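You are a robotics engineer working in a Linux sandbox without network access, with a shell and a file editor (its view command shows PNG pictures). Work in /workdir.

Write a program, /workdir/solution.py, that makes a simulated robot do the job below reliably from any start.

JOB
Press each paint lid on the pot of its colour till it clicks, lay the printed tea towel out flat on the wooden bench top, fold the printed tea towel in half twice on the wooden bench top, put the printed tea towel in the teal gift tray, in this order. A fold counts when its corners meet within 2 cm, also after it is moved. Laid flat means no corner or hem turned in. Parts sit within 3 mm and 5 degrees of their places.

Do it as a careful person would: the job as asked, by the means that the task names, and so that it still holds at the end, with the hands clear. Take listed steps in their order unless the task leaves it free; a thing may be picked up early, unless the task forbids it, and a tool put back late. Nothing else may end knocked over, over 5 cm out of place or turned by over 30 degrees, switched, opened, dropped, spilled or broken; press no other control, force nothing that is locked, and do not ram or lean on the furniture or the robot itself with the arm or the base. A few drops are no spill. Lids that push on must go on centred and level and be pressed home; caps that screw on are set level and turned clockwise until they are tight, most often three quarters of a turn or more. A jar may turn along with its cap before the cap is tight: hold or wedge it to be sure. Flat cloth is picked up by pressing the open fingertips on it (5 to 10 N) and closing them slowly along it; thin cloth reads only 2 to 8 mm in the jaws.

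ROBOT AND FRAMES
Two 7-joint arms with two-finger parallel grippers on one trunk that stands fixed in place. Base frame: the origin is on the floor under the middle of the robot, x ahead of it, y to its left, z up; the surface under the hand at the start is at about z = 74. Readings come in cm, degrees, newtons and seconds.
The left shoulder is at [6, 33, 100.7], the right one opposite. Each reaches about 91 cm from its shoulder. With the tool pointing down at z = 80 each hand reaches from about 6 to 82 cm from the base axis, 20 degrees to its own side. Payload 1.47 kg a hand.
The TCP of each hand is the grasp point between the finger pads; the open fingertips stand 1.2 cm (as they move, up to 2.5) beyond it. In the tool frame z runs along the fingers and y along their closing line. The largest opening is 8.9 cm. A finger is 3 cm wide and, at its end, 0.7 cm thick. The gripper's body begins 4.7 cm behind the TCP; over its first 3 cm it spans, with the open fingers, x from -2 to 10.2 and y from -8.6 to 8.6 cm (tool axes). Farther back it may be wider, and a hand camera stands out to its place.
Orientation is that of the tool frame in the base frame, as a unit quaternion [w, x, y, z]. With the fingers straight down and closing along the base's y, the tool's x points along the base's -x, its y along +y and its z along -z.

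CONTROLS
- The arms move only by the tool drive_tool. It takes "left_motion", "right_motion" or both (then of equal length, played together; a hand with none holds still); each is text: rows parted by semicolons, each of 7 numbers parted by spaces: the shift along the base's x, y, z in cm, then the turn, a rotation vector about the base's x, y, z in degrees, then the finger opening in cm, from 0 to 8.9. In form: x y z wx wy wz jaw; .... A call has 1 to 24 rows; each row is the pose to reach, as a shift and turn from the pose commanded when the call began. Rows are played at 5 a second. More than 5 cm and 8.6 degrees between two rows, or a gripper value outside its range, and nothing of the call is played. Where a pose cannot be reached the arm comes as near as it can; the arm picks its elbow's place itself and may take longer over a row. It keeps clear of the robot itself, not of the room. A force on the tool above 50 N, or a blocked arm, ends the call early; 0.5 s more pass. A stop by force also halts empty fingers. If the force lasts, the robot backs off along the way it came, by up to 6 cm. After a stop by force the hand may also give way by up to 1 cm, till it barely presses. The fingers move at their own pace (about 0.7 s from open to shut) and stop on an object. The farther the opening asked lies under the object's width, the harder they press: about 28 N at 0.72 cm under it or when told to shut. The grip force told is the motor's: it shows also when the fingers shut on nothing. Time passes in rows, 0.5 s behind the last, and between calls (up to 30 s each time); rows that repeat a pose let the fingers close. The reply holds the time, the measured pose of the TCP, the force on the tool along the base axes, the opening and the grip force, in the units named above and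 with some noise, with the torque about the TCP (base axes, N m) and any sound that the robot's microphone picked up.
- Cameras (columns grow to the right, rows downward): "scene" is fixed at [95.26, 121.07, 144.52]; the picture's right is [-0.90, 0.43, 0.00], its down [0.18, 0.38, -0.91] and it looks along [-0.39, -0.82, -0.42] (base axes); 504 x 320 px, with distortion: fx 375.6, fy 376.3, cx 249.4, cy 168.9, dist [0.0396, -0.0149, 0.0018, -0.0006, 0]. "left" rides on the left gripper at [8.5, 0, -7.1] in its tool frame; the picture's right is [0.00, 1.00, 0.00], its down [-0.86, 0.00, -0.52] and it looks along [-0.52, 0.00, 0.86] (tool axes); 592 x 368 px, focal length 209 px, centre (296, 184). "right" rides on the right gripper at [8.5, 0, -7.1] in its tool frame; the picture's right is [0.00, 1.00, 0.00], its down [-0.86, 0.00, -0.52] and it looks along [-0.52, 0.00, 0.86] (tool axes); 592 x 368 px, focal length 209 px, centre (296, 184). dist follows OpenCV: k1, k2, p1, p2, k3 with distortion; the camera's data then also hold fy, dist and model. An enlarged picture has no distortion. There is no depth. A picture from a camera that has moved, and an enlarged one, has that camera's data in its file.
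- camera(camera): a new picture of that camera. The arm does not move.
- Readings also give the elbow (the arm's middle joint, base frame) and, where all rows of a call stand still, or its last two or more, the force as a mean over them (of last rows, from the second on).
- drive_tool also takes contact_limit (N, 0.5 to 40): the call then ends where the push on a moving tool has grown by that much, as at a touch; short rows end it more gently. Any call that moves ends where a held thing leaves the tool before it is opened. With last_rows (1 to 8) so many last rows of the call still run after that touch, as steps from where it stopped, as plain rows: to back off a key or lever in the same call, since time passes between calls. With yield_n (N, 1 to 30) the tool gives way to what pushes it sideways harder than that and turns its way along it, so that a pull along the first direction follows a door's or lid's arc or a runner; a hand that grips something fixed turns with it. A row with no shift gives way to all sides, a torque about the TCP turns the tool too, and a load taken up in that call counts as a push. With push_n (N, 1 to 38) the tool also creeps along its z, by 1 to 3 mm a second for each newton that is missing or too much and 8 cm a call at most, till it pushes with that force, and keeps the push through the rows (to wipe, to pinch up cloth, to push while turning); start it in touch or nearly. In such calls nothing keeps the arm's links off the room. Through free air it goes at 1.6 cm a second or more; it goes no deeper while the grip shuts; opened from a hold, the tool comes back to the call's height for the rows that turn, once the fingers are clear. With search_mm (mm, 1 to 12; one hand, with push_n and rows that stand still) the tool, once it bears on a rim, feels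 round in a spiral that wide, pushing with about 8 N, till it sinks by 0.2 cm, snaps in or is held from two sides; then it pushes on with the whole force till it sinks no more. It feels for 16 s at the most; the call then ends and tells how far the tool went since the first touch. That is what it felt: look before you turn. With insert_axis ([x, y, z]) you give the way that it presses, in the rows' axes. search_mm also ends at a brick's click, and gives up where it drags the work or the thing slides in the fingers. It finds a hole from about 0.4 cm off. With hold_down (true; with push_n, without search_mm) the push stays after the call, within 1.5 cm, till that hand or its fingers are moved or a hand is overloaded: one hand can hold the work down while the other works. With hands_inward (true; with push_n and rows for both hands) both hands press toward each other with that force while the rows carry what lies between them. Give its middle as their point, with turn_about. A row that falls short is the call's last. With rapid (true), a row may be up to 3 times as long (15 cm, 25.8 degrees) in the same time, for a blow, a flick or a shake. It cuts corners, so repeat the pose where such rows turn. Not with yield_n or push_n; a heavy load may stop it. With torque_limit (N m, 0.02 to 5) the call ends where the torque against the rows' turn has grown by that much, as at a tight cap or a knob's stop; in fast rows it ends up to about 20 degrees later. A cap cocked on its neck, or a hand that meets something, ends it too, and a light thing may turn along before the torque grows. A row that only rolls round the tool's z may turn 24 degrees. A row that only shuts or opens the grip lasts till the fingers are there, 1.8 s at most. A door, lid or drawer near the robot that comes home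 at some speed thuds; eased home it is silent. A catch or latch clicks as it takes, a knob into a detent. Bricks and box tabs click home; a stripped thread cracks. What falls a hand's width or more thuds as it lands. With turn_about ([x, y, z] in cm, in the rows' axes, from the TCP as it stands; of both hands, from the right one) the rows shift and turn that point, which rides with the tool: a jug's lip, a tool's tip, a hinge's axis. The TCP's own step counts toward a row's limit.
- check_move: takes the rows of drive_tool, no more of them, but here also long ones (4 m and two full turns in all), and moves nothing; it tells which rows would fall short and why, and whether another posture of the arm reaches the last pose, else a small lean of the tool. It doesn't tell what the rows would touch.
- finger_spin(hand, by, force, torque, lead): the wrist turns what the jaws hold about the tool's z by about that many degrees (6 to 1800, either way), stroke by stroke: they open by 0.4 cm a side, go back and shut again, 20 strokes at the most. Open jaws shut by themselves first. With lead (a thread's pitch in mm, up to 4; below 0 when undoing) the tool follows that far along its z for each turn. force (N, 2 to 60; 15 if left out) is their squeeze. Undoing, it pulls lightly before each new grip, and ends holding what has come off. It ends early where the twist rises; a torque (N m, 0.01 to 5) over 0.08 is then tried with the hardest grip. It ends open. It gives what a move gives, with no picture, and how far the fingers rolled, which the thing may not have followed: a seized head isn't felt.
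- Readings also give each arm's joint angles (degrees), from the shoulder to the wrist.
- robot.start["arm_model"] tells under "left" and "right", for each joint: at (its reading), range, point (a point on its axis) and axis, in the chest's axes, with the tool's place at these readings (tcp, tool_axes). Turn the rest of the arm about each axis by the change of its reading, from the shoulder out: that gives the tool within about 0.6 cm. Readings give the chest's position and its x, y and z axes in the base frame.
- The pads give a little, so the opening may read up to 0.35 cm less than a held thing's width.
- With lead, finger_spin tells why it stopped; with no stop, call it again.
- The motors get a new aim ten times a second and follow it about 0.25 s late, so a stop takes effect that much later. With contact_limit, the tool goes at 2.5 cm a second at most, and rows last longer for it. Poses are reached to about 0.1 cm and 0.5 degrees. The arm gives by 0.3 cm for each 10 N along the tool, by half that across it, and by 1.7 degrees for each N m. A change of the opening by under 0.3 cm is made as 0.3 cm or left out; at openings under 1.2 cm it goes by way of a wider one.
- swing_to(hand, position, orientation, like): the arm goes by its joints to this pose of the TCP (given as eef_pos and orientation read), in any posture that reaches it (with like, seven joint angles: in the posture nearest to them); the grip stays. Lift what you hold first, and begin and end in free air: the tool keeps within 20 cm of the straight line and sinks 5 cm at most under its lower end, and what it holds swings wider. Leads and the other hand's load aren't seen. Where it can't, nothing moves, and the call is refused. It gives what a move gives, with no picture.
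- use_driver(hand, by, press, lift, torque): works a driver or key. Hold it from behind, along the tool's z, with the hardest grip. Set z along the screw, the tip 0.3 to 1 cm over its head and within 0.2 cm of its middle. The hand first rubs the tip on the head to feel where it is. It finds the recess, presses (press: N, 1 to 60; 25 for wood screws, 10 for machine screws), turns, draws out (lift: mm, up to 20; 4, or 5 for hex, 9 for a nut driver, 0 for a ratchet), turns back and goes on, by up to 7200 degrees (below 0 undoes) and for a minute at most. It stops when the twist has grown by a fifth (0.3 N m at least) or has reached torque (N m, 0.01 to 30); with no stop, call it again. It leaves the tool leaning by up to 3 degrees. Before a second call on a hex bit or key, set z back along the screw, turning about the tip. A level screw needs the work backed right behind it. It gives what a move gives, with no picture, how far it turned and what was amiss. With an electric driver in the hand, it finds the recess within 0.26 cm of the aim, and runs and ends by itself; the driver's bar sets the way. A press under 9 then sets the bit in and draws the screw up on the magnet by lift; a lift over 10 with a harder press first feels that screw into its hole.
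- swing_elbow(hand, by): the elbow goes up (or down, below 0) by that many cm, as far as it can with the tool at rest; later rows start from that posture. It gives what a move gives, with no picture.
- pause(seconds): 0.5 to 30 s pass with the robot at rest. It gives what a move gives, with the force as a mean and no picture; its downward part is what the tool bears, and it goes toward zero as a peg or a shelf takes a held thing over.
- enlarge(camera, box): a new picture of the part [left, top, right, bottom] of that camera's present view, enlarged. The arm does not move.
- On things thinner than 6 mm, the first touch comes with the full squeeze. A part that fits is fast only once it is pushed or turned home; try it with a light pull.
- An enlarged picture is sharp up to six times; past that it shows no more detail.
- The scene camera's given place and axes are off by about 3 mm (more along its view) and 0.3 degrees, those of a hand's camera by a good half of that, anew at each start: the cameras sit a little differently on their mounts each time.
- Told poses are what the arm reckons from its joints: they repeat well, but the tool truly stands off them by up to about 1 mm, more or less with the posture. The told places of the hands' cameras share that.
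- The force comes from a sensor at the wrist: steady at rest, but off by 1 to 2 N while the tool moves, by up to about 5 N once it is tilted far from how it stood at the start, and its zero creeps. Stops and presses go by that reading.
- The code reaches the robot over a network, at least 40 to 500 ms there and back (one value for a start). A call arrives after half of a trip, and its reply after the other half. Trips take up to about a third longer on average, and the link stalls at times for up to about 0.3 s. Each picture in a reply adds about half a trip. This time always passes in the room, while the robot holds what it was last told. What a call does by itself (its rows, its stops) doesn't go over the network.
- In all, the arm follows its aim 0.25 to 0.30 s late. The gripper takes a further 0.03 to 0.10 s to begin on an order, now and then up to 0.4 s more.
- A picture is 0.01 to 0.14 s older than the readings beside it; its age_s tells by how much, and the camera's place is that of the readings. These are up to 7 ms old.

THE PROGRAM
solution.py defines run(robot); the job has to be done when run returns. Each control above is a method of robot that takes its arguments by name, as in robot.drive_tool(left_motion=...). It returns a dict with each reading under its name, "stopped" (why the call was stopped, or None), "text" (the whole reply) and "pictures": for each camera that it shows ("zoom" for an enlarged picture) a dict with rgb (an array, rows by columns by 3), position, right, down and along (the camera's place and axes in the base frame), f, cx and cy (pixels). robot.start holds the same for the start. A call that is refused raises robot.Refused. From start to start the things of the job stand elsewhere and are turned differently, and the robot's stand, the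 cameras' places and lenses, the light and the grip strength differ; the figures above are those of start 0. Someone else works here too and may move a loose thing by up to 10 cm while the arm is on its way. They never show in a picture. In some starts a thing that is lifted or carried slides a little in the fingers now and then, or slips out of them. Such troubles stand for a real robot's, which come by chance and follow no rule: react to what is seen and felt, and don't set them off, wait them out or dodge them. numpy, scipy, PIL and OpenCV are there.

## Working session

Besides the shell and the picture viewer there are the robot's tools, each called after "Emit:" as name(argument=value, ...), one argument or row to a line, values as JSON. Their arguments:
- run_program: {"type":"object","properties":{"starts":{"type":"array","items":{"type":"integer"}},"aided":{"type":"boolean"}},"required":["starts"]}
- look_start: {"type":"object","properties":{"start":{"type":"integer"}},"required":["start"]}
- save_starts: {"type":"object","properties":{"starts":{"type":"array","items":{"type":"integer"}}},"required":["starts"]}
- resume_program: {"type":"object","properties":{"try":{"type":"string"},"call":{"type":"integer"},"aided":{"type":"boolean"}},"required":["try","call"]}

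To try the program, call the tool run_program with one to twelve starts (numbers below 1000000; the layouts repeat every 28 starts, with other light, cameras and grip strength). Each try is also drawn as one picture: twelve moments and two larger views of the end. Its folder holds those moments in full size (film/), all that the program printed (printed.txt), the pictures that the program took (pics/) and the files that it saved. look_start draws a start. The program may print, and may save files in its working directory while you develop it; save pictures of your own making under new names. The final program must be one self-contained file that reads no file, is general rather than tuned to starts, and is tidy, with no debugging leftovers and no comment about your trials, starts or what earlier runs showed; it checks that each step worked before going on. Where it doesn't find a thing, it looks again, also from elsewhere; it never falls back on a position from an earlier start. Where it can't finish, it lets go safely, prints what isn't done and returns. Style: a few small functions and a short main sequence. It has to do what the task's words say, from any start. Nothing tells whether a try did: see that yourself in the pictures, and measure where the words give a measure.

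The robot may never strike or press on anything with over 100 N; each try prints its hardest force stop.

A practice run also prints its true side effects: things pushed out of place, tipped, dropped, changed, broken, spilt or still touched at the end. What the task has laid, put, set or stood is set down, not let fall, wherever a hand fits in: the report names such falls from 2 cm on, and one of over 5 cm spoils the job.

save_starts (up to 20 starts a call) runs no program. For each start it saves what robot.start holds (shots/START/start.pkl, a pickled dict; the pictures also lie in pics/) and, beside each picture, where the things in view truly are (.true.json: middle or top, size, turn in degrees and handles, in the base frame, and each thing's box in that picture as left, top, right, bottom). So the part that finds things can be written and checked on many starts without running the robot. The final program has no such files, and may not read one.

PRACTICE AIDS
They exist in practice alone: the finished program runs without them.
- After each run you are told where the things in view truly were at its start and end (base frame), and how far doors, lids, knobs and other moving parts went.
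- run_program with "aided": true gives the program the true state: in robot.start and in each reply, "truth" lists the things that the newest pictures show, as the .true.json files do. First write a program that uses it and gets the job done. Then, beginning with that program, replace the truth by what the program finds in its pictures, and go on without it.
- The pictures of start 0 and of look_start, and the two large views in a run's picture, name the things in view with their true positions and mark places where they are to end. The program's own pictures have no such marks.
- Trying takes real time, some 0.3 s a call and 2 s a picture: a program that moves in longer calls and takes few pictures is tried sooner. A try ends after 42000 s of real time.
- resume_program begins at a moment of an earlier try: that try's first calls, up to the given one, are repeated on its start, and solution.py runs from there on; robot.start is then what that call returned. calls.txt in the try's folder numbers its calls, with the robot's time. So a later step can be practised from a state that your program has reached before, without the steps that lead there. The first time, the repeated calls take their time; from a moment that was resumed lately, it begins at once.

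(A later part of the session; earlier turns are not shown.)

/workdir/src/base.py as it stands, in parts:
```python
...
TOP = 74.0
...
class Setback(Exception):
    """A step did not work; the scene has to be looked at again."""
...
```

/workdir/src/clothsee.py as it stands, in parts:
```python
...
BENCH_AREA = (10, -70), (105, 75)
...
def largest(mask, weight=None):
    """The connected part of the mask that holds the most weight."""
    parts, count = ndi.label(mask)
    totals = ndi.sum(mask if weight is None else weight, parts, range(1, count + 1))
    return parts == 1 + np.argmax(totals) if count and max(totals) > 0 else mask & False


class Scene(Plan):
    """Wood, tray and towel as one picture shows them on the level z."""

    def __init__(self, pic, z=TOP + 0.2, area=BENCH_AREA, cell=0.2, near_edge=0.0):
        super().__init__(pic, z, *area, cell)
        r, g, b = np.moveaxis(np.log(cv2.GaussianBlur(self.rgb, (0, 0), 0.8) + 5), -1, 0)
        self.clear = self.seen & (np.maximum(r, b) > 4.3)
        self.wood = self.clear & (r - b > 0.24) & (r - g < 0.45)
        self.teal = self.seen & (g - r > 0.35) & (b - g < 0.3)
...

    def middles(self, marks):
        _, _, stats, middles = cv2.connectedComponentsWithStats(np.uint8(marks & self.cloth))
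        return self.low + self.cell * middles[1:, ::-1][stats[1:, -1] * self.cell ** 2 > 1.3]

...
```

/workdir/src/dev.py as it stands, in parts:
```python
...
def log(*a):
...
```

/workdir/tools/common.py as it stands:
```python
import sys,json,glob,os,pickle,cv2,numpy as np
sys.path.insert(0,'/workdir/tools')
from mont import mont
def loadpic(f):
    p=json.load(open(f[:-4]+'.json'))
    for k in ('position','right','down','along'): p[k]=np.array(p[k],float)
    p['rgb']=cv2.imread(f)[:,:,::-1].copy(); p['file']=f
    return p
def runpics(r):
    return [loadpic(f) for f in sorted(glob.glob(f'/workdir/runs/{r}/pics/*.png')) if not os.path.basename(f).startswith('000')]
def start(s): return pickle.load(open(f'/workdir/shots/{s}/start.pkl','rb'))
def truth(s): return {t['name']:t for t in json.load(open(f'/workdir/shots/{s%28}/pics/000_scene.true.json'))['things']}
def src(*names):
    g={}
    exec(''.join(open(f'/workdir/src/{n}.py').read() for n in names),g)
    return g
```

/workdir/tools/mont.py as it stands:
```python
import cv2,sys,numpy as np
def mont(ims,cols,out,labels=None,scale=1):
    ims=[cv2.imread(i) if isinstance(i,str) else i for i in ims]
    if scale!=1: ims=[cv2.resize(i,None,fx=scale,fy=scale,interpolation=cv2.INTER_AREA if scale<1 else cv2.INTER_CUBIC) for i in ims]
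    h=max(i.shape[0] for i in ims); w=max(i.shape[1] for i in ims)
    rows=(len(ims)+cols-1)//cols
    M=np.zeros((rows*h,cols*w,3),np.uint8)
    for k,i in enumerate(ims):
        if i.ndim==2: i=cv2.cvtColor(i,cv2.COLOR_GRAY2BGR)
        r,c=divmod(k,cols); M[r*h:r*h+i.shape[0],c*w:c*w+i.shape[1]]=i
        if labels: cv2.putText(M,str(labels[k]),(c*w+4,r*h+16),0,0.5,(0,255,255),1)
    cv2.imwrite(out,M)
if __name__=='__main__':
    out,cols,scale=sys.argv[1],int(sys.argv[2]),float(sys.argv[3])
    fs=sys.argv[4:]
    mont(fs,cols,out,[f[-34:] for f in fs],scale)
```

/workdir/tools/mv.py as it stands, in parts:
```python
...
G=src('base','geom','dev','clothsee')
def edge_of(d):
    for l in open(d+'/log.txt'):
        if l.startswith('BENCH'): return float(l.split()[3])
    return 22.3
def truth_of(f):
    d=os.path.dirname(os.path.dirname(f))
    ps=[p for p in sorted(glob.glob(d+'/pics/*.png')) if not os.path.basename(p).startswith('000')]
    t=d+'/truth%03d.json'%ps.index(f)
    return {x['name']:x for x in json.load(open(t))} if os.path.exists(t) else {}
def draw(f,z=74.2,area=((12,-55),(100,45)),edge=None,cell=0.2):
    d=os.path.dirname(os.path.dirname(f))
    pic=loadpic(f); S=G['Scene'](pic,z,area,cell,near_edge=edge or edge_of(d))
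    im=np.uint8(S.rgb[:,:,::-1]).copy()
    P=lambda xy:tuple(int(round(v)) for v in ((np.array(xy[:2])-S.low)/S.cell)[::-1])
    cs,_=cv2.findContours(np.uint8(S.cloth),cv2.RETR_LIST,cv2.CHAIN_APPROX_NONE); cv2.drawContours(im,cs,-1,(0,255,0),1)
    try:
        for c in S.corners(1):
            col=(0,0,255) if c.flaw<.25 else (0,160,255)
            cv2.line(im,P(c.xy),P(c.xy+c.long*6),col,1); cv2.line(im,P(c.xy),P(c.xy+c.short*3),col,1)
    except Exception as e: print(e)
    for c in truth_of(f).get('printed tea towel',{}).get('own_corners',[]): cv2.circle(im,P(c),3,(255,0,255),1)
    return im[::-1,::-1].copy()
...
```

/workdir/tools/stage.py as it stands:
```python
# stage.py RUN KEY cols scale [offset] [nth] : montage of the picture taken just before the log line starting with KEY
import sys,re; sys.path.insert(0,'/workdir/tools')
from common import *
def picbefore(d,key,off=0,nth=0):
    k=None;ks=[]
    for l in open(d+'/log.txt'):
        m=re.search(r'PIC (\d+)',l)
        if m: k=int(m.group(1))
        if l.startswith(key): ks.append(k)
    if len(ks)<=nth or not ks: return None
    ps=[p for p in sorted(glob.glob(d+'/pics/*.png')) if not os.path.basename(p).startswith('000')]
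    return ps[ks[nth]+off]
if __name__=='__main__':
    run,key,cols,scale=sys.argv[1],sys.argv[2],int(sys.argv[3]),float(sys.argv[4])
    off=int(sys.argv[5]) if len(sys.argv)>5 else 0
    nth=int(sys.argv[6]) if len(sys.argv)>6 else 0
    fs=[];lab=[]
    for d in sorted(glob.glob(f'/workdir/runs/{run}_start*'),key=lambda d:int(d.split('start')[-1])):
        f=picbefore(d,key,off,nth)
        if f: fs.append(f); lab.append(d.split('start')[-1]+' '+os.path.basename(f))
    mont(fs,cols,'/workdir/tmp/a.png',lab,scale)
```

```bash
cd /workdir && echo 7; sed -n '191,226p' runs/012_start7/log.txt | grep -v PIC | sed 's/np.float64//g' | cut -c1-260; echo 32;  sed -n '121,143p' runs/012_start32/log.txt | grep -v PIC | sed 's/np.float64//g' | cut -c1-260; echo 25; sed -n '133,168p' runs/012_start25/log.txt | grep -v "^#" | sed 's/np.float64//g' | cut -c1-260
```

```text
7
VIEW_flat 3 False 2 1.05 [([29.9, -42.0], (0.0)), ([32.9, -6.5], (0.0)), ([80.0, -44.4], (0.0)), ([82.6, -10.0], (0.51))] TW [[81.5, -10.9, 75.8], [79.7, -44.4, 74.1], [30.3, -41.9, 74.1], [33.7, -7.3, 75.4]] 0.99 top 75.8
#148 [3064] t=314.4  l n=11 [35.7, -8.24, 83.99, 266.76, -0.16, 0.0] F[-0.1, 0.0, -0.7] w8.87 j7=133 | r n=11 [32.99, -40.58, 84.07, 86.68, 0.16, -0.0] F[0.2, 0.6, -0.1] w8.87 j7=79 |   
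ENDS 1 3.0 [33.91, -6.94] [30.03, -41.83] TW [[81.5, -10.9, 75.8], [79.7, -44.4, 74.1], [30.3, -41.9, 74.1], [33.7, -7.3, 75.4]] 0.99 top 75.8
#151 [3073] t=317.0  l n=4 [34.66, -8.45, 75.59, 263.59, 2.04, 0.13] F[0.4, -0.3, -0.6] w4.16 j7=128 | r n=4 [31.09, -40.47, 75.52, 83.59, 1.78, -0.1] F[0.4, 0.6, -0.4] w4.24 j7=81 |   
#152 [3092] t=319.2  l n=4 [34.58, -8.55, 74.04, 263.59, 1.7, -0.18] F[0.6, -0.3, 1.6] w4.20 j7=126 | r n=4 [31.05, -40.43, 74.06, 83.59, 1.78, -0.1] F[0.0, 0.8, 0.0] w4.24 j7=80 |   
#153 [3102] t=320.0  l n=1 [34.59, -8.55, 74.03, 263.51, 1.69, -0.18] F[0.0, 0.4, 4.5] w4.20 j7=126 | r n=1 [31.09, -40.44, 74.02, 83.51, 1.94, -0.11] F[-0.7, 1.3, 3.9] w4.24 j7=80 |   
PRESS {'left': (5.1), 'right': (4.3)} [[0.02, 0.0, -0.01], [-0.13, 0.03, 0.0]]
#154 [3129] t=322.4  l n=7 [36.6, -8.87, 74.18, 263.27, 2.64, -0.72] F[-0.3, -0.5, 5.8] w0.29 j7=124 | r n=7 [33.3, -40.67, 74.13, 83.43, 2.49, -0.39] F[-1.6, 2.2, 9.0] w0.25 j7=81 |   
#155 [3140] t=323.4  l n=2 [36.81, -8.63, 76.48, 263.68, -0.07, 0.25] F[-0.1, -2.2, -0.5] w0.29 j7=123 | r n=2 [33.02, -40.62, 76.57, 83.84, 0.25, 0.07] F[0.7, 2.7, 0.0] w0.25 j7=81 |   
Z_up1 0.29 0.25
HELD 1 True 0.29 0.25 TW [[80.9, -9.8, 75.4], [79.2, -44.2, 74.1], [33.0, -41.4, 78.2], [36.9, -7.5, 77.7]] 0.93 top 78.5
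#158 [3184] t=329.0  l n=19 [48.67, -9.25, 81.16, 266.76, -0.17, -0.16] F[0.1, -0.7, -0.7] w0.25 j7=117 | r n=19 [46.71, -41.13, 81.02, 86.27, -0.25, -0.07] F[0.2, 1.0, -0.1] w0.25 j7=82 |   
TAILS 1 [57.38, -8.29] [54.72, -42.99] [58.0, -6.63] [56.61, -41.29] 32.0 TW [[58.0, -7.0, 75.4], [56.6, -41.3, 74.1], [46.7, -41.9, 82.6], [48.7, -8.1, 82.3]] 0.53 top 82.8
#161 [3219] t=332.2  l n=7 [55.56, -7.91, 74.51, 267.25, 0.09, 0.24] F[0.1, -0.6, 0.6] w0.29 j7=112 | r n=7 [54.17, -39.88, 74.5, 87.73, -0.32, 0.01] F[0.4, 1.8, 0.7] w0.25 j7=85 |   
#162 [3242] t=334.4  l n=7 [57.24, -7.99, 80.41, 267.25, 0.09, 0.24] F[0.4, -0.2, -0.5] w3.40 j7=113 | r n=7 [55.87, -40.01, 80.48, 87.57, 0.0, 0.0] F[0.2, 0.8, -0.1] w3.44 j7=85 |   
#163 [3250] t=335.7  l n=1 [55.55, -7.76, 84.02, 267.73, -0.0, -0.16] F[0.4, 0.1, -0.2] w8.87 j7=114 | r n=1 [54.27, -39.76, 83.94, 88.06, -0.24, 0.09] F[0.5, 0.8, -0.2] w8.87 j7=84 |   
LAID 1 [59.73, -7.79] [57.51, -43.08] TW [[59.6, -7.0, 75.0], [56.6, -41.8, 74.1], [56.9, -40.9, 74.9], [54.8, -6.9, 76.2]] 0.49 top 76.3
#166 [3259] t=339.0  l n=11 [48.04, 25.01, 116.05, 180.34, 0.34, 0.12] F[0.1, 0.0, 0.0] w8.87 j7=15 | r n=11 [53.77, -35.66, 108.05, 89.51, 0.24, -0.08] F[0.4, 0.6, 0.3] w8.87 j7=87 |   
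TRAYSEEN [42.5, 11.4] [29.2, 21.8] 90.0 [42.1, 11.2, 74.4] -91.0
VIEW_fold 1 ((45.893226623535156, -22.943389892578125), (37.35369110107422, 25.05184555053711), 85.26656341552734) TW [[59.6, -7.0, 75.0], [56.6, -41.8, 74.1], [56.9, -40.9, 74.9], [54.8, -6.9, 76.2]] 0.49 top 76.3
#169 [3269] t=343.3  l n=11 [57.57, -10.21, 84.15, 175.07, -0.11, 0.12] F[0.3, 0.1, -0.6] w8.87 j7=24 | r n=11 [38.99, -7.77, 84.11, 175.53, 0.11, -0.12] F[0.1, 0.8, 0.0] w8.87 j7=41 |   
ENDS 2 4.0 [59.9, -6.96] [35.27, -4.89] TW [[59.6, -7.0, 75.0], [56.6, -41.8, 74.1], [56.9, -40.9, 74.9], [54.8, -6.9, 76.2]] 0.49 top 76.3
SETBACK no room for the fingers ['fold', 'take_edge', 'pinch']
#172 [3275] t=345.7  l n=1 [57.56, -10.19, 83.9, 175.07, -0.22, 0.12] F[0.1, -0.1, -0.2] w3.95 j7=24 | r n=1 [38.98, -7.77, 84.09, 175.53, -0.0, -0.11] F[0.2, 0.9, 0.1] w3.95 j7=41 |   
32
VIEW_flat 3 True 2 1.08 [([30.1, -31.9], (0.0)), ([30.0, 4.1], (0.0)), ([80.4, -31.7], (0.0)), ([80.1, 3.0], (0.0))] TW [[79.3, -31.6, 74.8], [78.2, 2.0, 75.1], [30.1, 3.9, 74.2], [30.2, -31.0, 74.6]] 1.0 top 75.2
#92 [2110] t=220.0  l n=12 [33.03, 2.61, 83.87, 269.6, -0.16, 0.16] F[0.4, 0.3, -1.0] w8.83 j7=141 | r n=12 [32.99, -30.36, 83.95, 89.35, 0.24, -0.08] F[0.4, -0.4, 0.4] w8.88 j7=80 |   
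ENDS 1 3.0 [30.24, 4.0] [30.28, -31.62] TW [[79.3, -31.6, 74.8], [78.2, 2.0, 75.1], [30.1, 3.9, 74.2], [30.2, -31.0, 74.6]] 1.0 top 75.2
#95 [2118] t=223.1  l n=4 [31.11, 2.41, 75.58, 269.51, 1.94, -0.33] F[0.2, 0.0, -0.8] w4.24 j7=134 | r n=4 [31.2, -30.01, 75.48, 89.84, 1.38, -0.08] F[0.3, 0.3, 0.3] w4.21 j7=80 |   
#96 [2126] t=224.9  l n=4 [31.16, 2.51, 74.06, 270.16, 1.62, 0.0] F[0.4, 0.3, -0.6] w4.24 j7=131 | r n=4 [31.16, -30.2, 74.05, 90.32, 1.78, 0.17] F[-0.7, 0.5, 4.3] w4.21 j7=79 |   
#97 [2136] t=226.0  l n=1 [31.17, 2.48, 74.01, 270.16, 1.78, 0.0] F[-0.3, 1.2, 3.5] w4.24 j7=131 | r n=1 [31.2, -30.21, 74.05, 90.32, 1.94, 0.17] F[0.3, -0.3, 3.6] w4.21 j7=79 |   
PRESS {'left': (4.3), 'right': (3.3000000000000003)} [[0.01, -0.01, 0.02], [-0.03, 0.09, 0.01]]
#98 [2156] t=228.4  l n=7 [33.25, 2.39, 74.15, 270.32, 2.67, -0.24] F[-1.0, -0.3, 4.9] w0.27 j7=128 | r n=7 [33.3, -30.17, 74.25, 89.92, 2.76, -0.16] F[-3.1, 0.2, 12.5] w0.57 j7=82 |   
#99 [2169] t=229.8  l n=2 [33.22, 2.66, 76.54, 269.84, -0.24, 0.08] F[0.4, -0.1, -1.5] w0.27 j7=128 | r n=2 [33.17, -30.17, 76.54, 90.16, -0.24, 0.08] F[0.1, 0.6, 0.1] w0.19 j7=81 |   
Z_up1 0.27 0.19
HELD 1 True 0.27 0.19 TW [[79.1, -31.8, 74.6], [78.0, 2.1, 75.1], [33.2, 3.8, 76.5], [33.2, -30.7, 78.0]] 0.96 top 78.0
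#102 [2265] t=236.5  l n=19 [47.86, 1.95, 81.04, 269.35, 0.08, 0.08] F[0.5, -0.2, -0.8] w0.27 j7=110 | r n=19 [47.43, -29.99, 81.09, 89.35, 0.0, 0.16] F[0.3, 0.4, 0.1] w0.19 j7=96 |   
TAILS 1 [56.03, 3.4] [55.98, -31.67] [58.66, 4.55] [53.76, -40.51] 32.0 TW [[59.6, -30.1, 74.7], [57.5, 3.6, 75.1], [47.8, 3.1, 81.0], [47.4, -30.6, 82.6]] 0.56 top 82.6
SETBACK the lower half is out of shape ['fold']
#105 [2305] t=239.8  l n=2 [47.9, 1.91, 88.0, 269.35, 0.08, 0.08] F[0.2, 0.0, -0.8] w0.27 j7=115 | r n=2 [47.43, -30.04, 87.92, 89.35, 0.0, 0.16] F[0.3, 0.3, 0.4] w0.19 j7=91 |   
#106 [2331] t=242.2  l n=7 [37.03, 3.51, 113.97, 270.08, 0.08, 0.08] F[0.4, -0.1, -1.4] w0.27 j7=139 | r n=7 [37.01, -26.54, 113.95, 89.84, 0.4, -0.24] F[0.4, -0.1, -0.4] w0.19 j7=87 |   
#107 [2381] t=245.9  l n=10 [56.96, 3.47, 77.98, 269.84, 0.0, 0.16] F[0.3, 0.1, -0.7] w0.27 j7=101 | r n=10 [57.05, -26.62, 78.24, 89.84, -0.41, 0.08] F[0.2, -0.1, 0.2] w0.19 j7=109 |   
25
VIEW_flat 3 True 2 1.08 [([33.5, -19.6], (0.0)), ([33.3, 16.0], (0.0)), ([84.0, -19.1], (0.0)), ([83.4, 16.4], (0.0))] TW [[34.4, -19.4, 75.3], [33.7, 15.9, 74.9], [82.9, 16.3, 75.2], [83.0, -18.3, 75.5]] 1.0 top 75.6
ENDS 1 3.0 [33.48, 15.52] [34.57, -19.78] TW [[34.4, -19.4, 75.3], [33.7, 15.9, 74.9], [82.9, 16.3, 75.2], [83.0, -18.3, 75.5]] 1.0 top 75.6
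PRESS {'left': (7.3), 'right': (4.3999999999999995)} [[0.05, 0.06, -0.06], [-0.05, -0.03, 0.01]]
Z_up1 0.17 0.2
HELD 1 True 0.17 0.2 TW [[37.5, -19.2, 78.1], [36.5, 15.5, 77.5], [82.5, 16.4, 75.2], [82.5, -18.4, 75.5]] 0.96 top 78.1
TAILS 1 [57.65, 15.78] [58.37, -19.64] [61.55, 15.35] [63.32, -19.36] 32.0 TW [[50.1, -19.2, 82.4], [49.2, 15.1, 81.8], [61.5, 15.6, 75.2], [61.8, -18.9, 75.6]] 0.58 top 82.4
LAID 1 [60.9, 14.35] [63.37, -20.87] TW [[62.2, -19.1, 74.7], [60.6, 15.6, 74.9], [61.6, 15.9, 74.8], [62.7, -19.0, 74.7]] 0.52 top 75.7
TRAYSEEN [44.79, 37.61] [22.23, 29.51] 1.64 [44.9, 37.5, 74.4] -88.0
VIEW_fold 1 ((50.29999542236328, -1.5000019073486328), (26.599994659423828, 37.799991607666016), 0.0) TW [[62.2, -19.1, 74.7], [60.6, 15.6, 74.9], [61.6, 15.9, 74.8], [62.7, -19.0, 74.7]] 0.52 top 75.7
SETBACK the towel is not to be seen ['fold', 'take_edge', 'corners_below', 'corner', 'points']
```

```bash
cd /workdir && cat > tmp/t10.py <<'EOF'
import sys; sys.path.insert(0,'/workdir/tools')
from mv import *
def pics(s): return [p for p in sorted(glob.glob(f'/workdir/runs/012_start{s}/pics/*.png')) if not os.path.basename(p).startswith('000')]
fs=[pics(4)[0],pics(4)[3],pics(13)[0],pics(13)[3],picbefore('/workdir/runs/012_start25','SETBACK the towel is not',-1),picbefore('/workdir/runs/012_start25','SETBACK the towel is not',0),
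picbefore('/workdir/runs/012_start32','TAILS',-1),picbefore('/workdir/runs/012_start32','TAILS',0),picbefore('/workdir/runs/012_start7','LAID',-1)]
mont(fs,3,'/workdir/tmp/a.png',[f[18:] for f in fs],0.9)
EOF
python tmp/t10.py; python - <<'EOF'
import sys; sys.path.insert(0,'/workdir/tools')
from common import *
for s in range(28):
    t=truth(s); e=t['wooden bench top']['top'][0]-40; tr=t['towel tray']['top']; 
    ps=[v for k,v in t.items() if 'paint set' in k][0]; bd=[v for k,v in t.items() if 'board' in k][0]
    lane=np.clip(0,tr[1]-45,tr[1]-39); far=max(e+4,27)+48-2.4
    print(s,round(e,1),tr[:2],t['towel tray']['yaw'],'lane',round(lane,1),'reachL %.1f'%np.hypot(far-6,33-lane-16),'set',(ps.get('centre') or ps.get('top'))[:2],ps['yaw'],'board',(bd.get('top') or bd.get('centre'))[:2],bd['yaw'])
EOF
```

```text
0 27.3 [40.1, 30.5] -89.0 lane -8.5 reachL 75.3 set [60.3, -43.8] -90.0 board [41.3, -44.8] -90.0Traceback (most recent call last):
  File "<stdin>", line 5, in <module>
IndexError: list index out of range
```

View /workdir/tmp/a.png

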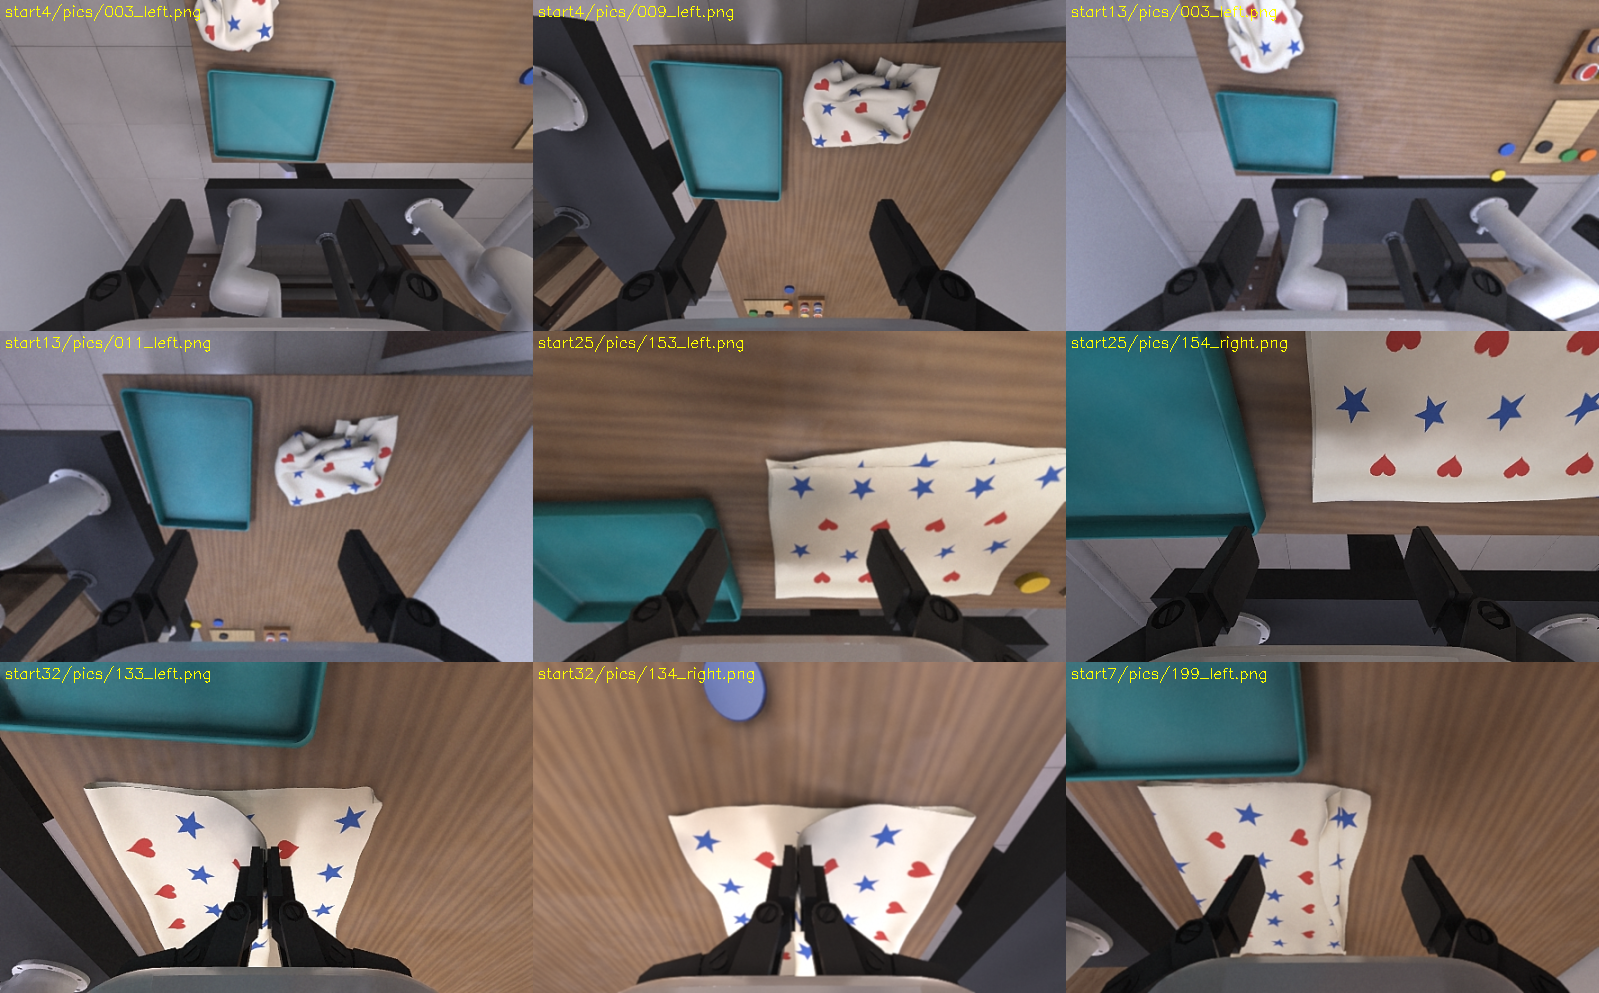

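```bash
cd /workdir && cat > tmp/t11.py <<'EOF'
import sys; sys.path.insert(0,'/workdir/tools')
from mv import *
from scipy import ndimage as ndi
for d in sorted(glob.glob('/workdir/runs/012_start*'))+sorted(glob.glob('/workdir/runs/010_start*')):
  for cam in ('left','right'):
    rows=[]
    for f in sorted(glob.glob(d+f'/pics/*_{cam}.png')):
        pic=loadpic(f)
        s=int(d.split('start')[-1]); e=truth(s)['wooden bench top']['top'][0]-40; by=truth(s)['wooden bench top']['top'][1]
        P=G['Plan'](pic,74,(e+1,by-25),(e+60,by+25),0.4)
        r,g,b=np.moveaxis(np.log(P.rgb+5),-1,0)
        ok=P.seen&(np.maximum(r,b)>4.3)&(g-r<0.1)
        hearts=ok&(r-g>0.5)&(r-g>2.8*(g-b))
        ring=ndi.binary_dilation(hearts,iterations=4)&~ndi.binary_dilation(hearts,iterations=2)&ok
        if ok.sum()<100: continue
        w=(r-b); tw=np.median(w[ring]) if ring.sum()>200 else np.nan
        wood=ok&~hearts&(w>(tw+0.2 if tw==tw else -9))
        if wood.sum()<100: continue
        R,Gg,B=np.log(pic['rgb'][358:366,260:330].reshape(-1,3).mean(0)+5)
        rows.append((tw,np.percentile(w[wood],5),np.median(w[wood]),np.percentile(w[ok],80),R-B,np.median(b[ring])-np.median(b[wood]) if tw==tw else np.nan,np.median((r-g)[wood]),np.median(g[wood])))
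    a=np.array(rows)
    if len(a)>2: print(d[14:].replace('start',''),cam[0],len(a),' '.join('%s %.2f..%.2f'%(n,np.nanmin(a[:,i]),np.nanmax(a[:,i])) for i,n in enumerate(('tw','w5','w50','p80','body','db','rg','g'))))
EOF
python tmp/t11.py 2>/dev/null
```

```text
012_1 l 13 tw 0.04..0.05 w5 0.02..0.30 w50 0.31..0.36 p80 0.33..0.39 body -0.20..-0.03 db 0.73..0.82 rg 0.19..0.21 g 4.63..4.79
012_1 r 7 tw 0.12..0.13 w5 0.09..0.36 w50 0.40..0.44 p80 0.45..0.48 body -0.10..0.09 db 0.77..0.82 rg 0.22..0.23 g 4.50..4.60
012_13 l 18 tw nan..nan w5 0.19..0.26 w50 0.27..0.31 p80 0.30..0.34 body -0.20..-0.08 db nan..nan rg 0.18..0.19 g 4.83..4.93
012_13 r 5 tw nan..nan w5 0.24..0.26 w50 0.31..0.34 p80 0.34..0.37 body -0.18..-0.02 db nan..nan rg 0.19..0.20 g 4.80..4.89
012_18 l 12 tw 0.01..0.03 w5 0.03..0.29 w50 0.31..0.34 p80 0.32..0.37 body -0.21..-0.06 db 0.82..0.90 rg 0.18..0.19 g 4.59..4.89
012_18 r 7 tw 0.08..0.10 w5 0.09..0.36 w50 0.37..0.42 p80 0.42..0.45 body -0.10..0.08 db 0.73..0.86 rg 0.22..0.24 g 4.60..4.78
012_2 l 15 tw 0.11..0.14 w5 0.10..0.39 w50 0.41..0.45 p80 0.43..0.48 body -0.10..0.03 db 0.79..0.85 rg 0.24..0.25 g 4.56..4.75
012_2 r 7 tw 0.15..0.15 w5 0.12..0.40 w50 0.43..0.47 p80 0.48..0.50 body -0.05..0.13 db 0.81..0.83 rg 0.24..0.25 g 4.54..4.69
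012_20 l 12 tw 0.07..0.09 w5 0.06..0.35 w50 0.33..0.40 p80 0.39..0.43 body -0.13..0.00 db 0.76..0.87 rg 0.22..0.24 g 4.50..4.68
012_20 r 6 tw 0.04..0.04 w5 0.04..0.33 w50 0.32..0.37 p80 0.37..0.39 body -0.09..0.02 db 0.79..0.82 rg 0.19..0.20 g 4.68..4.76
012_24 l 12 tw 0.06..0.11 w5 0.04..0.36 w50 0.36..0.42 p80 0.41..0.46 body -0.12..0.02 db 0.71..0.88 rg 0.20..0.22 g 4.74..4.91
012_24 r 6 tw 0.09..0.13 w5 0.34..0.36 w50 0.42..0.43 p80 0.45..0.48 body -0.07..0.09 db 0.74..0.83 rg 0.23..0.24 g 4.68..4.73
012_25 l 22 tw 0.09..0.17 w5 0.31..0.39 w50 0.41..0.47 p80 0.39..0.48 body -0.14..0.12 db 0.74..0.96 rg 0.22..0.24 g 4.58..4.79
012_25 r 17 tw 0.06..0.10 w5 0.09..0.35 w50 0.37..0.44 p80 0.35..0.46 body -0.07..0.14 db 0.82..0.98 rg 0.22..0.23 g 4.52..4.67
012_27 l 19 tw 0.03..0.06 w5 0.26..0.32 w50 0.33..0.37 p80 0.34..0.38 body -0.07..0.05 db 0.72..0.94 rg 0.21..0.22 g 4.38..4.59
012_27 r 14 tw 0.05..0.06 w5 0.06..0.31 w50 0.33..0.37 p80 0.34..0.40 body -0.10..0.03 db 0.78..0.93 rg 0.20..0.22 g 4.53..4.72
012_32 l 18 tw 0.09..0.13 w5 0.04..0.39 w50 0.43..0.47 p80 0.40..0.49 body -0.09..0.06 db 0.80..0.94 rg 0.24..0.25 g 4.57..4.77
012_32 r 13 tw 0.00..0.09 w5 0.03..0.38 w50 0.37..0.42 p80 0.39..0.45 body -0.03..0.12 db 0.81..0.94 rg 0.22..0.24 g 4.69..4.92
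012_4 l 18 tw nan..nan w5 0.30..0.36 w50 0.38..0.41 p80 0.41..0.44 body -0.04..0.06 db nan..nan rg 0.22..0.23 g 4.65..4.84
012_4 r 5 tw nan..nan w5 0.28..0.34 w50 0.35..0.38 p80 0.39..0.41 body -0.08..0.02 db nan..nan rg 0.19..0.20 g 4.53..4.60
012_53 l 16 tw 0.02..0.06 w5 0.02..0.32 w50 0.30..0.37 p80 0.34..0.40 body -0.04..0.03 db 0.74..0.86 rg 0.20..0.22 g 4.59..4.75
012_53 r 6 tw 0.06..0.07 w5 0.02..0.34 w50 0.36..0.40 p80 0.41..0.43 body -0.09..0.06 db 0.84..0.93 rg 0.22..0.24 g 4.68..4.85
012_7 l 22 tw 0.11..0.19 w5 0.13..0.45 w50 0.46..0.52 p80 0.35..0.54 body -0.06..0.17 db 0.74..0.96 rg 0.26..0.28 g 4.54..4.72
012_7 r 17 tw 0.09..0.18 w5 0.12..0.43 w50 0.44..0.51 p80 0.42..0.53 body 0.05..0.24 db 0.73..0.98 rg 0.26..0.28 g 4.51..4.76
010_0 l 5 tw 0.05..0.05 w5 -0.19..0.30 w50 0.18..0.40 p80 0.42..0.42 body -0.19..-0.05 db 0.91..0.91 rg 0.12..0.24 g 4.68..4.72
010_0 r 9 tw 0.11..0.13 w5 0.09..0.41 w50 0.20..0.47 p80 0.27..0.50 body -0.06..0.15 db 0.93..0.95 rg 0.12..0.28 g 4.54..5.11
010_1 l 9 tw -0.00..0.03 w5 -0.00..0.29 w50 0.35..0.37 p80 0.39..0.39 body -0.23..-0.17 db 0.85..0.94 rg 0.20..0.21 g 4.63..4.72
010_1 r 11 tw 0.11..0.11 w5 0.09..0.39 w50 0.42..0.45 p80 0.46..0.48 body -0.10..0.08 db 0.81..0.90 rg 0.23..0.24 g 4.51..4.60
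010_13 l 10 tw nan..nan w5 -0.18..0.23 w50 0.29..0.31 p80 0.34..0.34 body -0.25..-0.16 db nan..nan rg 0.18..0.19 g 4.76..4.92
010_13 r 15 tw -0.03..-0.01 w5 -0.04..0.29 w50 0.31..0.34 p80 0.33..0.37 body -0.18..-0.00 db 0.80..0.91 rg 0.19..0.20 g 4.74..4.90
010_18 r 3 tw nan..nan w5 0.29..0.36 w50 0.40..0.42 p80 0.44..0.45 body -0.10..0.07 db nan..nan rg 0.23..0.24 g 4.65..4.75
010_20 l 5 tw 0.04..0.09 w5 0.29..0.36 w50 0.40..0.42 p80 0.42..0.43 body -0.13..-0.04 db 0.72..0.89 rg 0.23..0.24 g 4.60..4.75
010_20 r 9 tw 0.00..0.03 w5 -0.00..0.33 w50 0.25..0.37 p80 0.29..0.39 body -0.15..0.06 db 0.85..0.95 rg 0.16..0.20 g 4.62..4.77
010_21 l 13 tw 0.04..0.15 w5 0.04..0.36 w50 0.39..0.41 p80 0.41..0.44 body -0.19..0.07 db 0.65..0.92 rg 0.22..0.24 g 4.65..4.84
010_21 r 17 tw 0.08..0.20 w5 0.07..0.40 w50 0.41..0.44 p80 0.41..0.46 body -0.09..0.12 db 0.55..0.90 rg 0.24..0.26 g 4.61..4.83
010_22 l 5 tw -0.02..0.00 w5 0.21..0.23 w50 0.31..0.32 p80 0.34..0.36 body -0.22..-0.20 db 0.76..0.86 rg 0.19..0.19 g 4.71..4.82
010_22 r 6 tw 0.04..0.04 w5 0.04..0.34 w50 0.36..0.39 p80 0.40..0.42 body -0.16..0.04 db 0.85..0.85 rg 0.21..0.22 g 4.72..4.77
010_24 l 8 tw 0.01..0.09 w5 -0.12..0.35 w50 0.05..0.42 p80 0.43..0.46 body -0.11..-0.04 db 0.79..0.89 rg 0.04..0.22 g 4.81..4.92
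010_24 r 13 tw 0.04..0.12 w5 0.09..0.40 w50 0.37..0.45 p80 0.44..0.48 body -0.07..0.13 db 0.78..0.93 rg 0.22..0.24 g 4.59..4.77
010_25 l 8 tw 0.09..0.11 w5 -0.08..0.37 w50 0.43..0.45 p80 0.48..0.48 body -0.08..-0.02 db 0.92..0.93 rg 0.22..0.23 g 4.65..4.79
010_25 r 9 tw 0.06..0.08 w5 0.06..0.37 w50 0.41..0.43 p80 0.44..0.46 body -0.07..0.10 db 0.91..0.94 rg 0.22..0.23 g 4.57..4.71
010_27 l 13 tw 0.04..0.08 w5 0.02..0.31 w50 0.34..0.37 p80 0.36..0.39 body -0.12..0.14 db 0.71..0.87 rg 0.21..0.22 g 4.31..4.56
010_27 r 16 tw 0.05..0.09 w5 0.05..0.32 w50 0.34..0.37 p80 0.33..0.40 body -0.12..0.04 db 0.68..0.88 rg 0.21..0.22 g 4.51..4.71
010_4 l 8 tw 0.07..0.10 w5 -0.11..0.38 w50 0.37..0.42 p80 0.42..0.44 body -0.13..-0.00 db 0.83..0.93 rg 0.21..0.23 g 4.63..4.79
010_4 r 18 tw 0.04..0.05 w5 0.03..0.34 w50 0.12..0.38 p80 0.36..0.41 body -0.12..0.09 db 0.85..0.93 rg 0.05..0.20 g 4.52..5.02
010_7 l 7 tw 0.16..0.17 w5 -0.11..0.42 w50 0.46..0.51 p80 0.51..0.54 body -0.06..0.14 db 0.84..0.85 rg 0.26..0.28 g 4.60..4.79
010_7 r 11 tw 0.13..0.16 w5 0.08..0.45 w50 0.19..0.50 p80 0.47..0.53 body 0.04..0.18 db 0.79..0.86 rg 0.11..0.28 g 4.42..5.12
```

```bash
cd /workdir && python - <<'EOF'
import sys; sys.path.insert(0,'/workdir/tools')
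from common import *
rows=[]
for s in range(28):
    t=truth(s); e=t['wooden bench top']['top'][0]-40; by=t['wooden bench top']['top'][1]; tr=t['towel tray']['top']; 
    lane=np.clip(0,tr[1]-45,tr[1]-39); far=max(e+4,27)+48-2.4
    bd=[v for k,v in t.items() if 'board' in k]
    rows.append((round(np.hypot(far-6,33-lane-16),1),s,round(e,1),by,tr[:2],t['towel tray']['yaw'],'lane',round(lane,1),'board-lane',round((bd[0].get('top') or bd[0].get('centre'))[1]-lane,1) if bd else ''))
for r in sorted(rows): print(*r)
EOF
grep -h -A2 "^HANG" runs/012_start{7,32,27}/log.txt | grep "l n=" | cut -c1-200
```

```text
68.7 13 22.3 -2.8 [36.1, 39.4] -94.0 lane 0.0 board-lane -39.8
68.8 10 22.3 -2.8 [34.5, 38.9] -90.0 lane -0.1 board-lane -41.3
69.1 5 22.3 -2.8 [34.7, 37.5] -88.0 lane -1.5 board-lane -39.1
69.6 12 22.3 -2.8 [36.1, 35.8] -88.0 lane -3.2 board-lane -36.6
71.4 20 22.3 -12.8 [34.6, 30.4] -91.0 lane -8.6 board-lane -41.2
72.1 24 22.3 -12.8 [35.1, 28.4] -92.0 lane -10.6 board-lane -38.1
72.2 22 22.3 -12.8 [35.1, 28.1] -94.0 lane -10.9 board-lane -39.8
72.5 26 22.3 -12.8 [36.2, 27.4] -88.0 lane -11.6 board-lane -38.2
72.8 3 22.3 -12.8 [35.8, 26.5] -94.0 lane -12.5 board-lane -37.3
72.9 15 27.3 2.2 [41.3, 42.2] -91.0 lane 0.0 board-lane -34.2
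75.3 0 27.3 -7.8 [40.1, 30.5] -89.0 lane -8.5 board-lane -36.3
76.1 9 22.3 -22.8 [35.2, 19.1] -90.0 lane -19.9 board-lane -39.9
76.8 8 27.3 -12.8 [41.8, 26.5] -92.0 lane -12.5 board-lane -37.3
77.5 2 22.3 -22.8 [36.3, 16.3] -92.0 lane -22.7 board-lane -37.1
77.7 4 27.3 -17.8 [40.8, 24.3] -94.0 lane -14.7 board-lane -40.1
78.1 25 32.3 -2.8 [44.9, 37.5] -88.0 lane -1.5 board-lane -38.3
78.3 23 32.3 -2.8 [46.0, 36.8] -87.0 lane -2.2 board-lane -37.6
78.4 6 32.3 -2.8 [45.7, 36.4] -88.0 lane -2.6 board-lane -35.8
78.9 21 27.3 -17.8 [40.4, 21.4] -85.0 lane -17.6 board-lane -37.1
80.1 16 27.3 -22.8 [40.2, 18.8] -86.0 lane -20.2 board-lane -39.6
80.8 14 32.3 -12.8 [45.8, 28.3] -90.0 lane -10.7 board-lane -39.1
81.0 1 32.3 -12.8 [44.8, 27.6] -88.0 lane -11.4 board-lane -38.4
81.3 17 32.3 -12.8 [45.5, 26.9] -93.0 lane -12.1 board-lane -37.7
81.4 27 32.3 -12.8 [45.1, 26.6] -93.0 lane -12.4 board-lane -37.4
81.6 11 27.3 -22.8 [41.7, 15.7] -90.0 lane -23.3 board-lane -34.1
83.9 7 27.3 -27.8 [42.1, 11.2] -91.0 lane -27.8 board-lane -37.0
84.9 19 32.3 -22.8 [45.0, 17.9] -92.0 lane -21.1 board-lane -39.7
87.3 18 32.3 -27.8 [46.3, 12.8] -94.0 lane -26.2 board-lane -38.6
#107 [2465] t=241.2  l n=21 [70.59, -11.94, 78.03, 89.42, 16.15, -11.08] F[1.1, -4.1, -0.2] w0.29 j7=-36 | r n=21 [70.9, -43.68, 78.21, 89.92, -0.08, 0.08] F[-0.1, 3.9, 0.3] w0.25 j7=83 |   
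#108 [2487] t=243.1  l n=6 [76.43, -11.82, 75.34, 90.08, 28.89, -18.49] F[1.2, -4.9, 1.9] w0.25 j7=-31 | r n=6 [76.42, -43.56, 75.22, 90.0, 3.89, -0.49] F[0.1, 5.1, 0.1] w0.25 j7=83 |   
#142 [2972] t=300.8  l n=21 [70.75, -11.93, 78.17, 270.08, 16.38, -11.31] F[1.6, -2.9, 0.1] w0.32 j7=110 | r n=21 [70.91, -43.71, 77.99, 90.08, -0.32, -0.0] F[-0.2, 3.3, 0.6] w0.21 j7=81 |   
#143 [3006] t=302.7  l n=6 [76.44, -11.7, 74.98, 270.0, 28.27, -18.25] F[1.0, -3.7, -0.8] w0.32 j7=102 | r n=6 [76.5, -43.55, 75.29, 90.08, 4.38, -0.65] F[0.0, 3.9, 1.6] w0.21 j7=81 |   
#51 [1374] t=135.0  l n=21 [70.94, 1.35, 78.06, 89.92, 4.86, -2.76] F[0.1, -1.9, -0.6] w0.27 j7=-49 | r n=21 [71.02, -30.6, 77.99, 90.32, -0.65, 0.16] F[0.4, 1.6, 0.1] w0.27 j7=106 |   
#52 [1405] t=137.1  l n=6 [76.62, 1.51, 75.02, 89.84, 16.52, -7.27] F[0.0, -1.7, -0.7] w0.27 j7=-48 | r n=6 [76.55, -30.58, 75.2, 89.84, 2.19, 0.08] F[0.1, 2.2, 0.0] w0.27 j7=103 |   
#86 [2028] t=205.6  l n=21 [70.96, 1.46, 77.98, 270.0, 5.68, -2.59] F[0.6, -0.1, -0.9] w0.24 j7=132 | r n=21 [70.97, -30.58, 77.97, 90.0, -0.24, -0.08] F[-0.3, -0.2, 0.0] w0.24 j7=104 |   
#87 [2060] t=207.9  l n=6 [76.6, 1.45, 75.2, 270.41, 16.62, -7.26] F[0.5, 0.2, -0.1] w0.24 j7=132 | r n=6 [76.68, -30.58, 75.18, 89.84, 2.27, 0.16] F[0.4, 0.1, 0.5] w0.24 j7=101 |   
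#172 [4185] t=411.4  l n=21 [70.92, 1.39, 78.0, 89.84, 4.86, -2.76] F[0.4, -1.5, -1.1] w0.27 j7=-78 | r n=21 [71.09, -30.65, 78.04, 90.16, -0.32, 0.16] F[0.2, 1.9, 0.0] w0.19 j7=98 |   
#173 [4208] t=413.5  l n=6 [76.66, 1.55, 75.19, 90.16, 16.86, -7.38] F[0.7, -1.4, -0.7] w0.27 j7=-83 | r n=6 [76.61, -30.57, 75.15, 89.68, 1.94, -0.33] F[0.8, 1.9, 0.2] w0.19 j7=97 |   
#53 [1150] t=126.8  l n=21 [75.77, 3.78, 77.93, 89.67, 12.73, -5.64] F[-0.8, -0.6, -0.7] w0.19 j7=-53 | r n=21 [75.76, -28.15, 78.06, 90.16, 1.7, 0.25] F[-0.3, -0.4, 0.3] w0.25 j7=83 |   
#54 [1173] t=128.9  l n=6 [81.43, 3.87, 75.24, 90.08, 24.45, -9.39] F[0.1, 0.1, -0.1] w0.19 j7=-52 | r n=6 [81.41, -28.13, 75.13, 89.84, 12.02, 0.96] F[0.3, 0.2, 0.4] w0.25 j7=83 |   
#117 [2849] t=283.8  l n=21 [75.75, 3.51, 78.24, 90.0, 12.75, -5.6] F[0.0, -4.9, -0.5] w0.19 j7=-45 | r n=21 [75.86, -27.96, 78.4, 90.0, 2.27, 0.16] F[0.0, 4.9, 1.0] w0.25 j7=98 |   
#118 [2885] t=285.9  l n=6 [81.38, 3.71, 74.99, 90.25, 24.04, -9.26] F[-0.1, -6.6, -0.5] w0.19 j7=-44 | r n=6 [81.32, -27.9, 75.05, 89.92, 11.85, 1.13] F[0.0, 6.4, 0.7] w0.25 j7=98 |   
```

```bash
cd /workdir && python - <<'EOF'
import sys; sys.path.insert(0,'/workdir/tools')
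from mv import *
for s,k,n in ((7,'VIEW_flat',3),(7,'VIEW_flat',4),(25,'VIEW_flat',3),(25,'VIEW_fold',0)):
    print(truth_of(picbefore(f'/workdir/runs/012_start{s}',k,0,n))['printed tea towel'])
g=src('base')
for r in (74,76,78,80,82,84,86,88):
    p=g['pose']((6+r,33),75.2)
    print(r,[round(g['reachable']('left',p,l)[4]) for l in (62.5,63.5,64.2,64.6)])
EOF
cat runs/012_start25/printed.txt | tail -5; ls runs/012_start25; grep -n "" runs/012_start25/calls.txt | sed -n '118,132p' | cut -c1-150; grep -n "VIEW_fold" -B6 runs/012_start25/log.txt | cut -c1-80
```

```text
{'name': 'printed tea towel', 'centre': [54.9, -27.1, 74.2], 'corners': [[30.2, -9.1, 74.4], [30.0, -42.5, 75.0], [78.2, -44.9, 75.1], [78.8, -11.1, 74.2]], 'top_z': 76.0, 'own_corners': [[30.2, -9.1, 74.4], [30.9, -43.3, 76.0], [78.2, -44.9, 75.1], [78.8, -11.1, 74.2]], 'lies_open': 0.98}
{'name': 'printed tea towel', 'centre': [54.1, -28.2, 74.2], 'corners': [[30.0, -10.6, 74.1], [29.7, -43.1, 75.8], [73.5, -46.5, 75.5], [74.4, -11.0, 74.1]], 'top_z': 75.8, 'own_corners': [[30.0, -10.6, 74.1], [29.7, -43.1, 75.8], [71.0, -45.9, 74.1], [70.1, -12.6, 74.1]], 'lies_open': 0.9}
{'name': 'printed tea towel', 'centre': [59.1, -1.2, 74.1], 'corners': [[33.7, 15.9, 74.9], [34.4, -19.4, 75.3], [83.0, -18.3, 75.5], [82.9, 16.3, 75.2]], 'top_z': 75.6, 'own_corners': [[34.4, -19.4, 75.3], [33.7, 15.9, 74.9], [82.9, 16.3, 75.2], [83.0, -18.3, 75.5]], 'lies_open': 1.0}
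{'name': 'printed tea towel', 'centre': [50.0, -1.8, 74.3], 'corners': [[37.6, 16.3, 74.1], [37.9, -19.7, 75.1], [62.7, -19.0, 74.7], [61.6, 15.9, 74.8]], 'top_z': 75.7, 'own_corners': [[62.2, -19.1, 74.7], [60.6, 15.6, 74.9], [61.6, 15.9, 74.8], [62.7, -19.0, 74.7]], 'lies_open': 0.52}
74 [10, 8, 6, 4]
76 [14, 12, 10, 10]
78 [18, 16, 14, 14]
80 [24, 22, 20, 18]
82 [30, 26, 24, 24]
84 [36, 34, 30, 30]
86 [46, 40, 38, 36]
88 [80, 56, 48, 46]
calls.txt
film
film.png
log.txt
pics
printed.txt
solution.py
truth000.json
truth001.json
truth002.json
truth003.json
truth004.json
truth005.json
truth006.json
truth007.json
truth008.json
truth009.json
truth010.json
truth011.json
truth012.json
truth013.json
truth014.json
truth015.json
truth016.json
truth017.json
truth018.json
truth019.json
truth020.json
truth021.json
truth022.json
truth023.json
truth024.json
truth025.json
truth026.json
truth027.json
truth028.json
truth029.json
truth030.json
truth031.json
truth032.json
truth033.json
truth034.json
truth035.json
truth036.json
truth037.json
truth038.json
truth039.json
truth040.json
truth041.json
truth042.json
truth043.json
truth044.json
truth045.json
truth046.json
truth047.json
truth048.json
truth049.json
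truth050.json
118:118 233.3 s camera
119:119 233.4 s camera
120:120 236.5 s drive_tool
121:121 236.6 s camera
122:122 236.9 s camera
123:123 240.7 s drive_tool
124:124 240.8 s camera
125:125 240.9 s camera
126:126 242.4 s drive_tool
127:127 244.0 s drive_tool
128:128 247.9 s drive_tool
129:129 247.9 s camera
130:130 248.2 s camera
131:131 253.0 s drive_tool
132:132 254.5 s drive_tool
156-#119 [2113] PIC 33 right [[62.2, -19.1, 74.7], [60.6, 15.6, 74.9], [61.6, 15
157-LAID 1 [60.9, 14.35] [63.37, -20.87] TW [[62.2, -19.1, 74.7], [60.6, 15.6, 7
158-#120 [2121] t=236.5  l n=12 [47.98, 24.94, 116.06, 179.66, 0.0, 0.34] F[0.0,
159-#121 [2122] PIC 34 left [[62.2, -19.1, 74.7], [60.6, 15.6, 74.9], [61.6, 15.
160-TRAYSEEN [44.79, 37.61] [22.23, 29.51] 1.64 [44.9, 37.5, 74.4] -88.0
161-#122 [2124] PIC 35 right [[62.2, -19.1, 74.7], [60.6, 15.6, 74.9], [61.6, 15
162:VIEW_fold 1 ((50.29999542236328, -1.5000019073486328), (26.599994659423828, 
```

```bash
cd /workdir && cp -r src src_012 && python - <<'EOF'
import re
s=open('src/clothsee.py').read()
a=s.index('class Scene(Plan):'); b=s.index('    def middles')
s=s[:a]+'''def shades(rgb):
    return np.moveaxis(np.log(cv2.GaussianBlur(np.float32(rgb), (0, 0), 0.8) + 5), -1, 0)


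def wood_colour(pic):
    """Warmth (red over blue) and blue of the bench top, which is the warmest large thing in the picture."""
    r, g, b = shades(pic["rgb"])
    brown = (r > 4.3) & (abs(r - b - 0.42) < 0.22) & (abs(r - g - 0.24) < 0.12)
    if not brown.any():
        raise Setback("the bench is not to be seen")
    wood = brown & (r - b > np.percentile((r - b)[brown], 90) - 0.12)
    return np.median((r - b)[wood]), np.median(b[wood])


class Scene(Plan):
    """Wood, tray and towel as one picture shows them on the level z."""

    def __init__(self, pic, z=TOP, area=BENCH_AREA, cell=0.2):
        super().__init__(pic, z, *area, cell)
        r, g, b = shades(self.rgb)
        warmth, blue = wood_colour(pic)
        self.clear = self.seen & (np.maximum(r, b) > 4.3)
        self.wood = self.clear & (r - b > warmth - 0.15) & (r - g < 0.45)
        self.teal = self.seen & (g - r > 0.35) & (b - g < 0.3)
        stars = self.clear & (b - g > 0.2) & (b - r > 0.3) & (g - r < 1.3 * (b - g))
        hearts = self.clear & (r - g > 0.4) & (r - g > 2.8 * (g - b))
        blue = np.median(b[self.wood]) if self.wood.mean() > 0.1 else blue
        pale = self.clear & (r - b < warmth - 0.12) & ((warmth - r + b).clip(max=0.4) + b - blue > 0.75) & (g - r < 0.2)
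        cloth = ndi.binary_opening(ndi.binary_closing(pale | stars | hearts, iterations=2), iterations=2)
        self.cloth = ndi.binary_fill_holes(largest(cloth, pale & ndi.binary_dilation(stars | hearts, iterations=int(3 / cell))))
        self.stars, self.hearts = self.middles(stars), self.middles(hearts)

'''+s[b:]
open('src/clothsee.py','w').write(s)
t=open('tools/mv.py').read()
t=t.replace("S=G['Scene'](pic,z,area,cell,near_edge=edge or edge_of(d))","S=G['Scene'](pic,z,((max(area[0][0],edge or edge_of(d)),area[0][1]),area[1]),cell)")
open('tools/mv.py','w').write(t)
EOF
cat > tmp/t10.py <<'EOF'
import sys; sys.path.insert(0,'/workdir/tools')
from mv import *
def pics(s): return [p for p in sorted(glob.glob(f'/workdir/runs/012_start{s}/pics/*.png')) if not os.path.basename(p).startswith('000')]
D='/workdir/runs/012_start'
def w(x,y,r=9): return ((x-r,y-r),(x+r,y+r))
ims=[draw(pics(4)[3],76,w(70,25,25)),draw(pics(13)[3],76,w(65,40,25)),
draw(picbefore(D+'25','SETBACK the towel is not',-1),74.3,w(61,15,12),cell=.1),draw(picbefore(D+'25','SETBACK the towel is not',0),74.3,w(42,15,12),cell=.1),
draw(picbefore(D+'32','TAILS',-1),74.3,w(56,3,12),cell=.1),draw(picbefore(D+'32','TAILS',0),74.3,w(56,-31,12),cell=.1),
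draw(picbefore(D+'7','LAID',-1),74.3,w(58,-7,12),cell=.1),draw(picbefore(D+'7','LAID',0),74.3,w(56,-41,12),cell=.1),
draw(picbefore(D+'25','LAID',-1),74.3,w(61,15,12),cell=.1),draw(picbefore(D+'25','LAID',0),74.3,w(61,-19,12),cell=.1),
draw(picbefore(D+'25','TAILS',-1),74.3,w(61,15,12),cell=.1),draw(picbefore(D+'25','TAILS',0),74.3,w(61,-19,12),cell=.1),
]
mont(ims,4,'/workdir/tmp/a.png',None,1.5)
EOF
python tmp/t10.py
```

```text
(no output)
```

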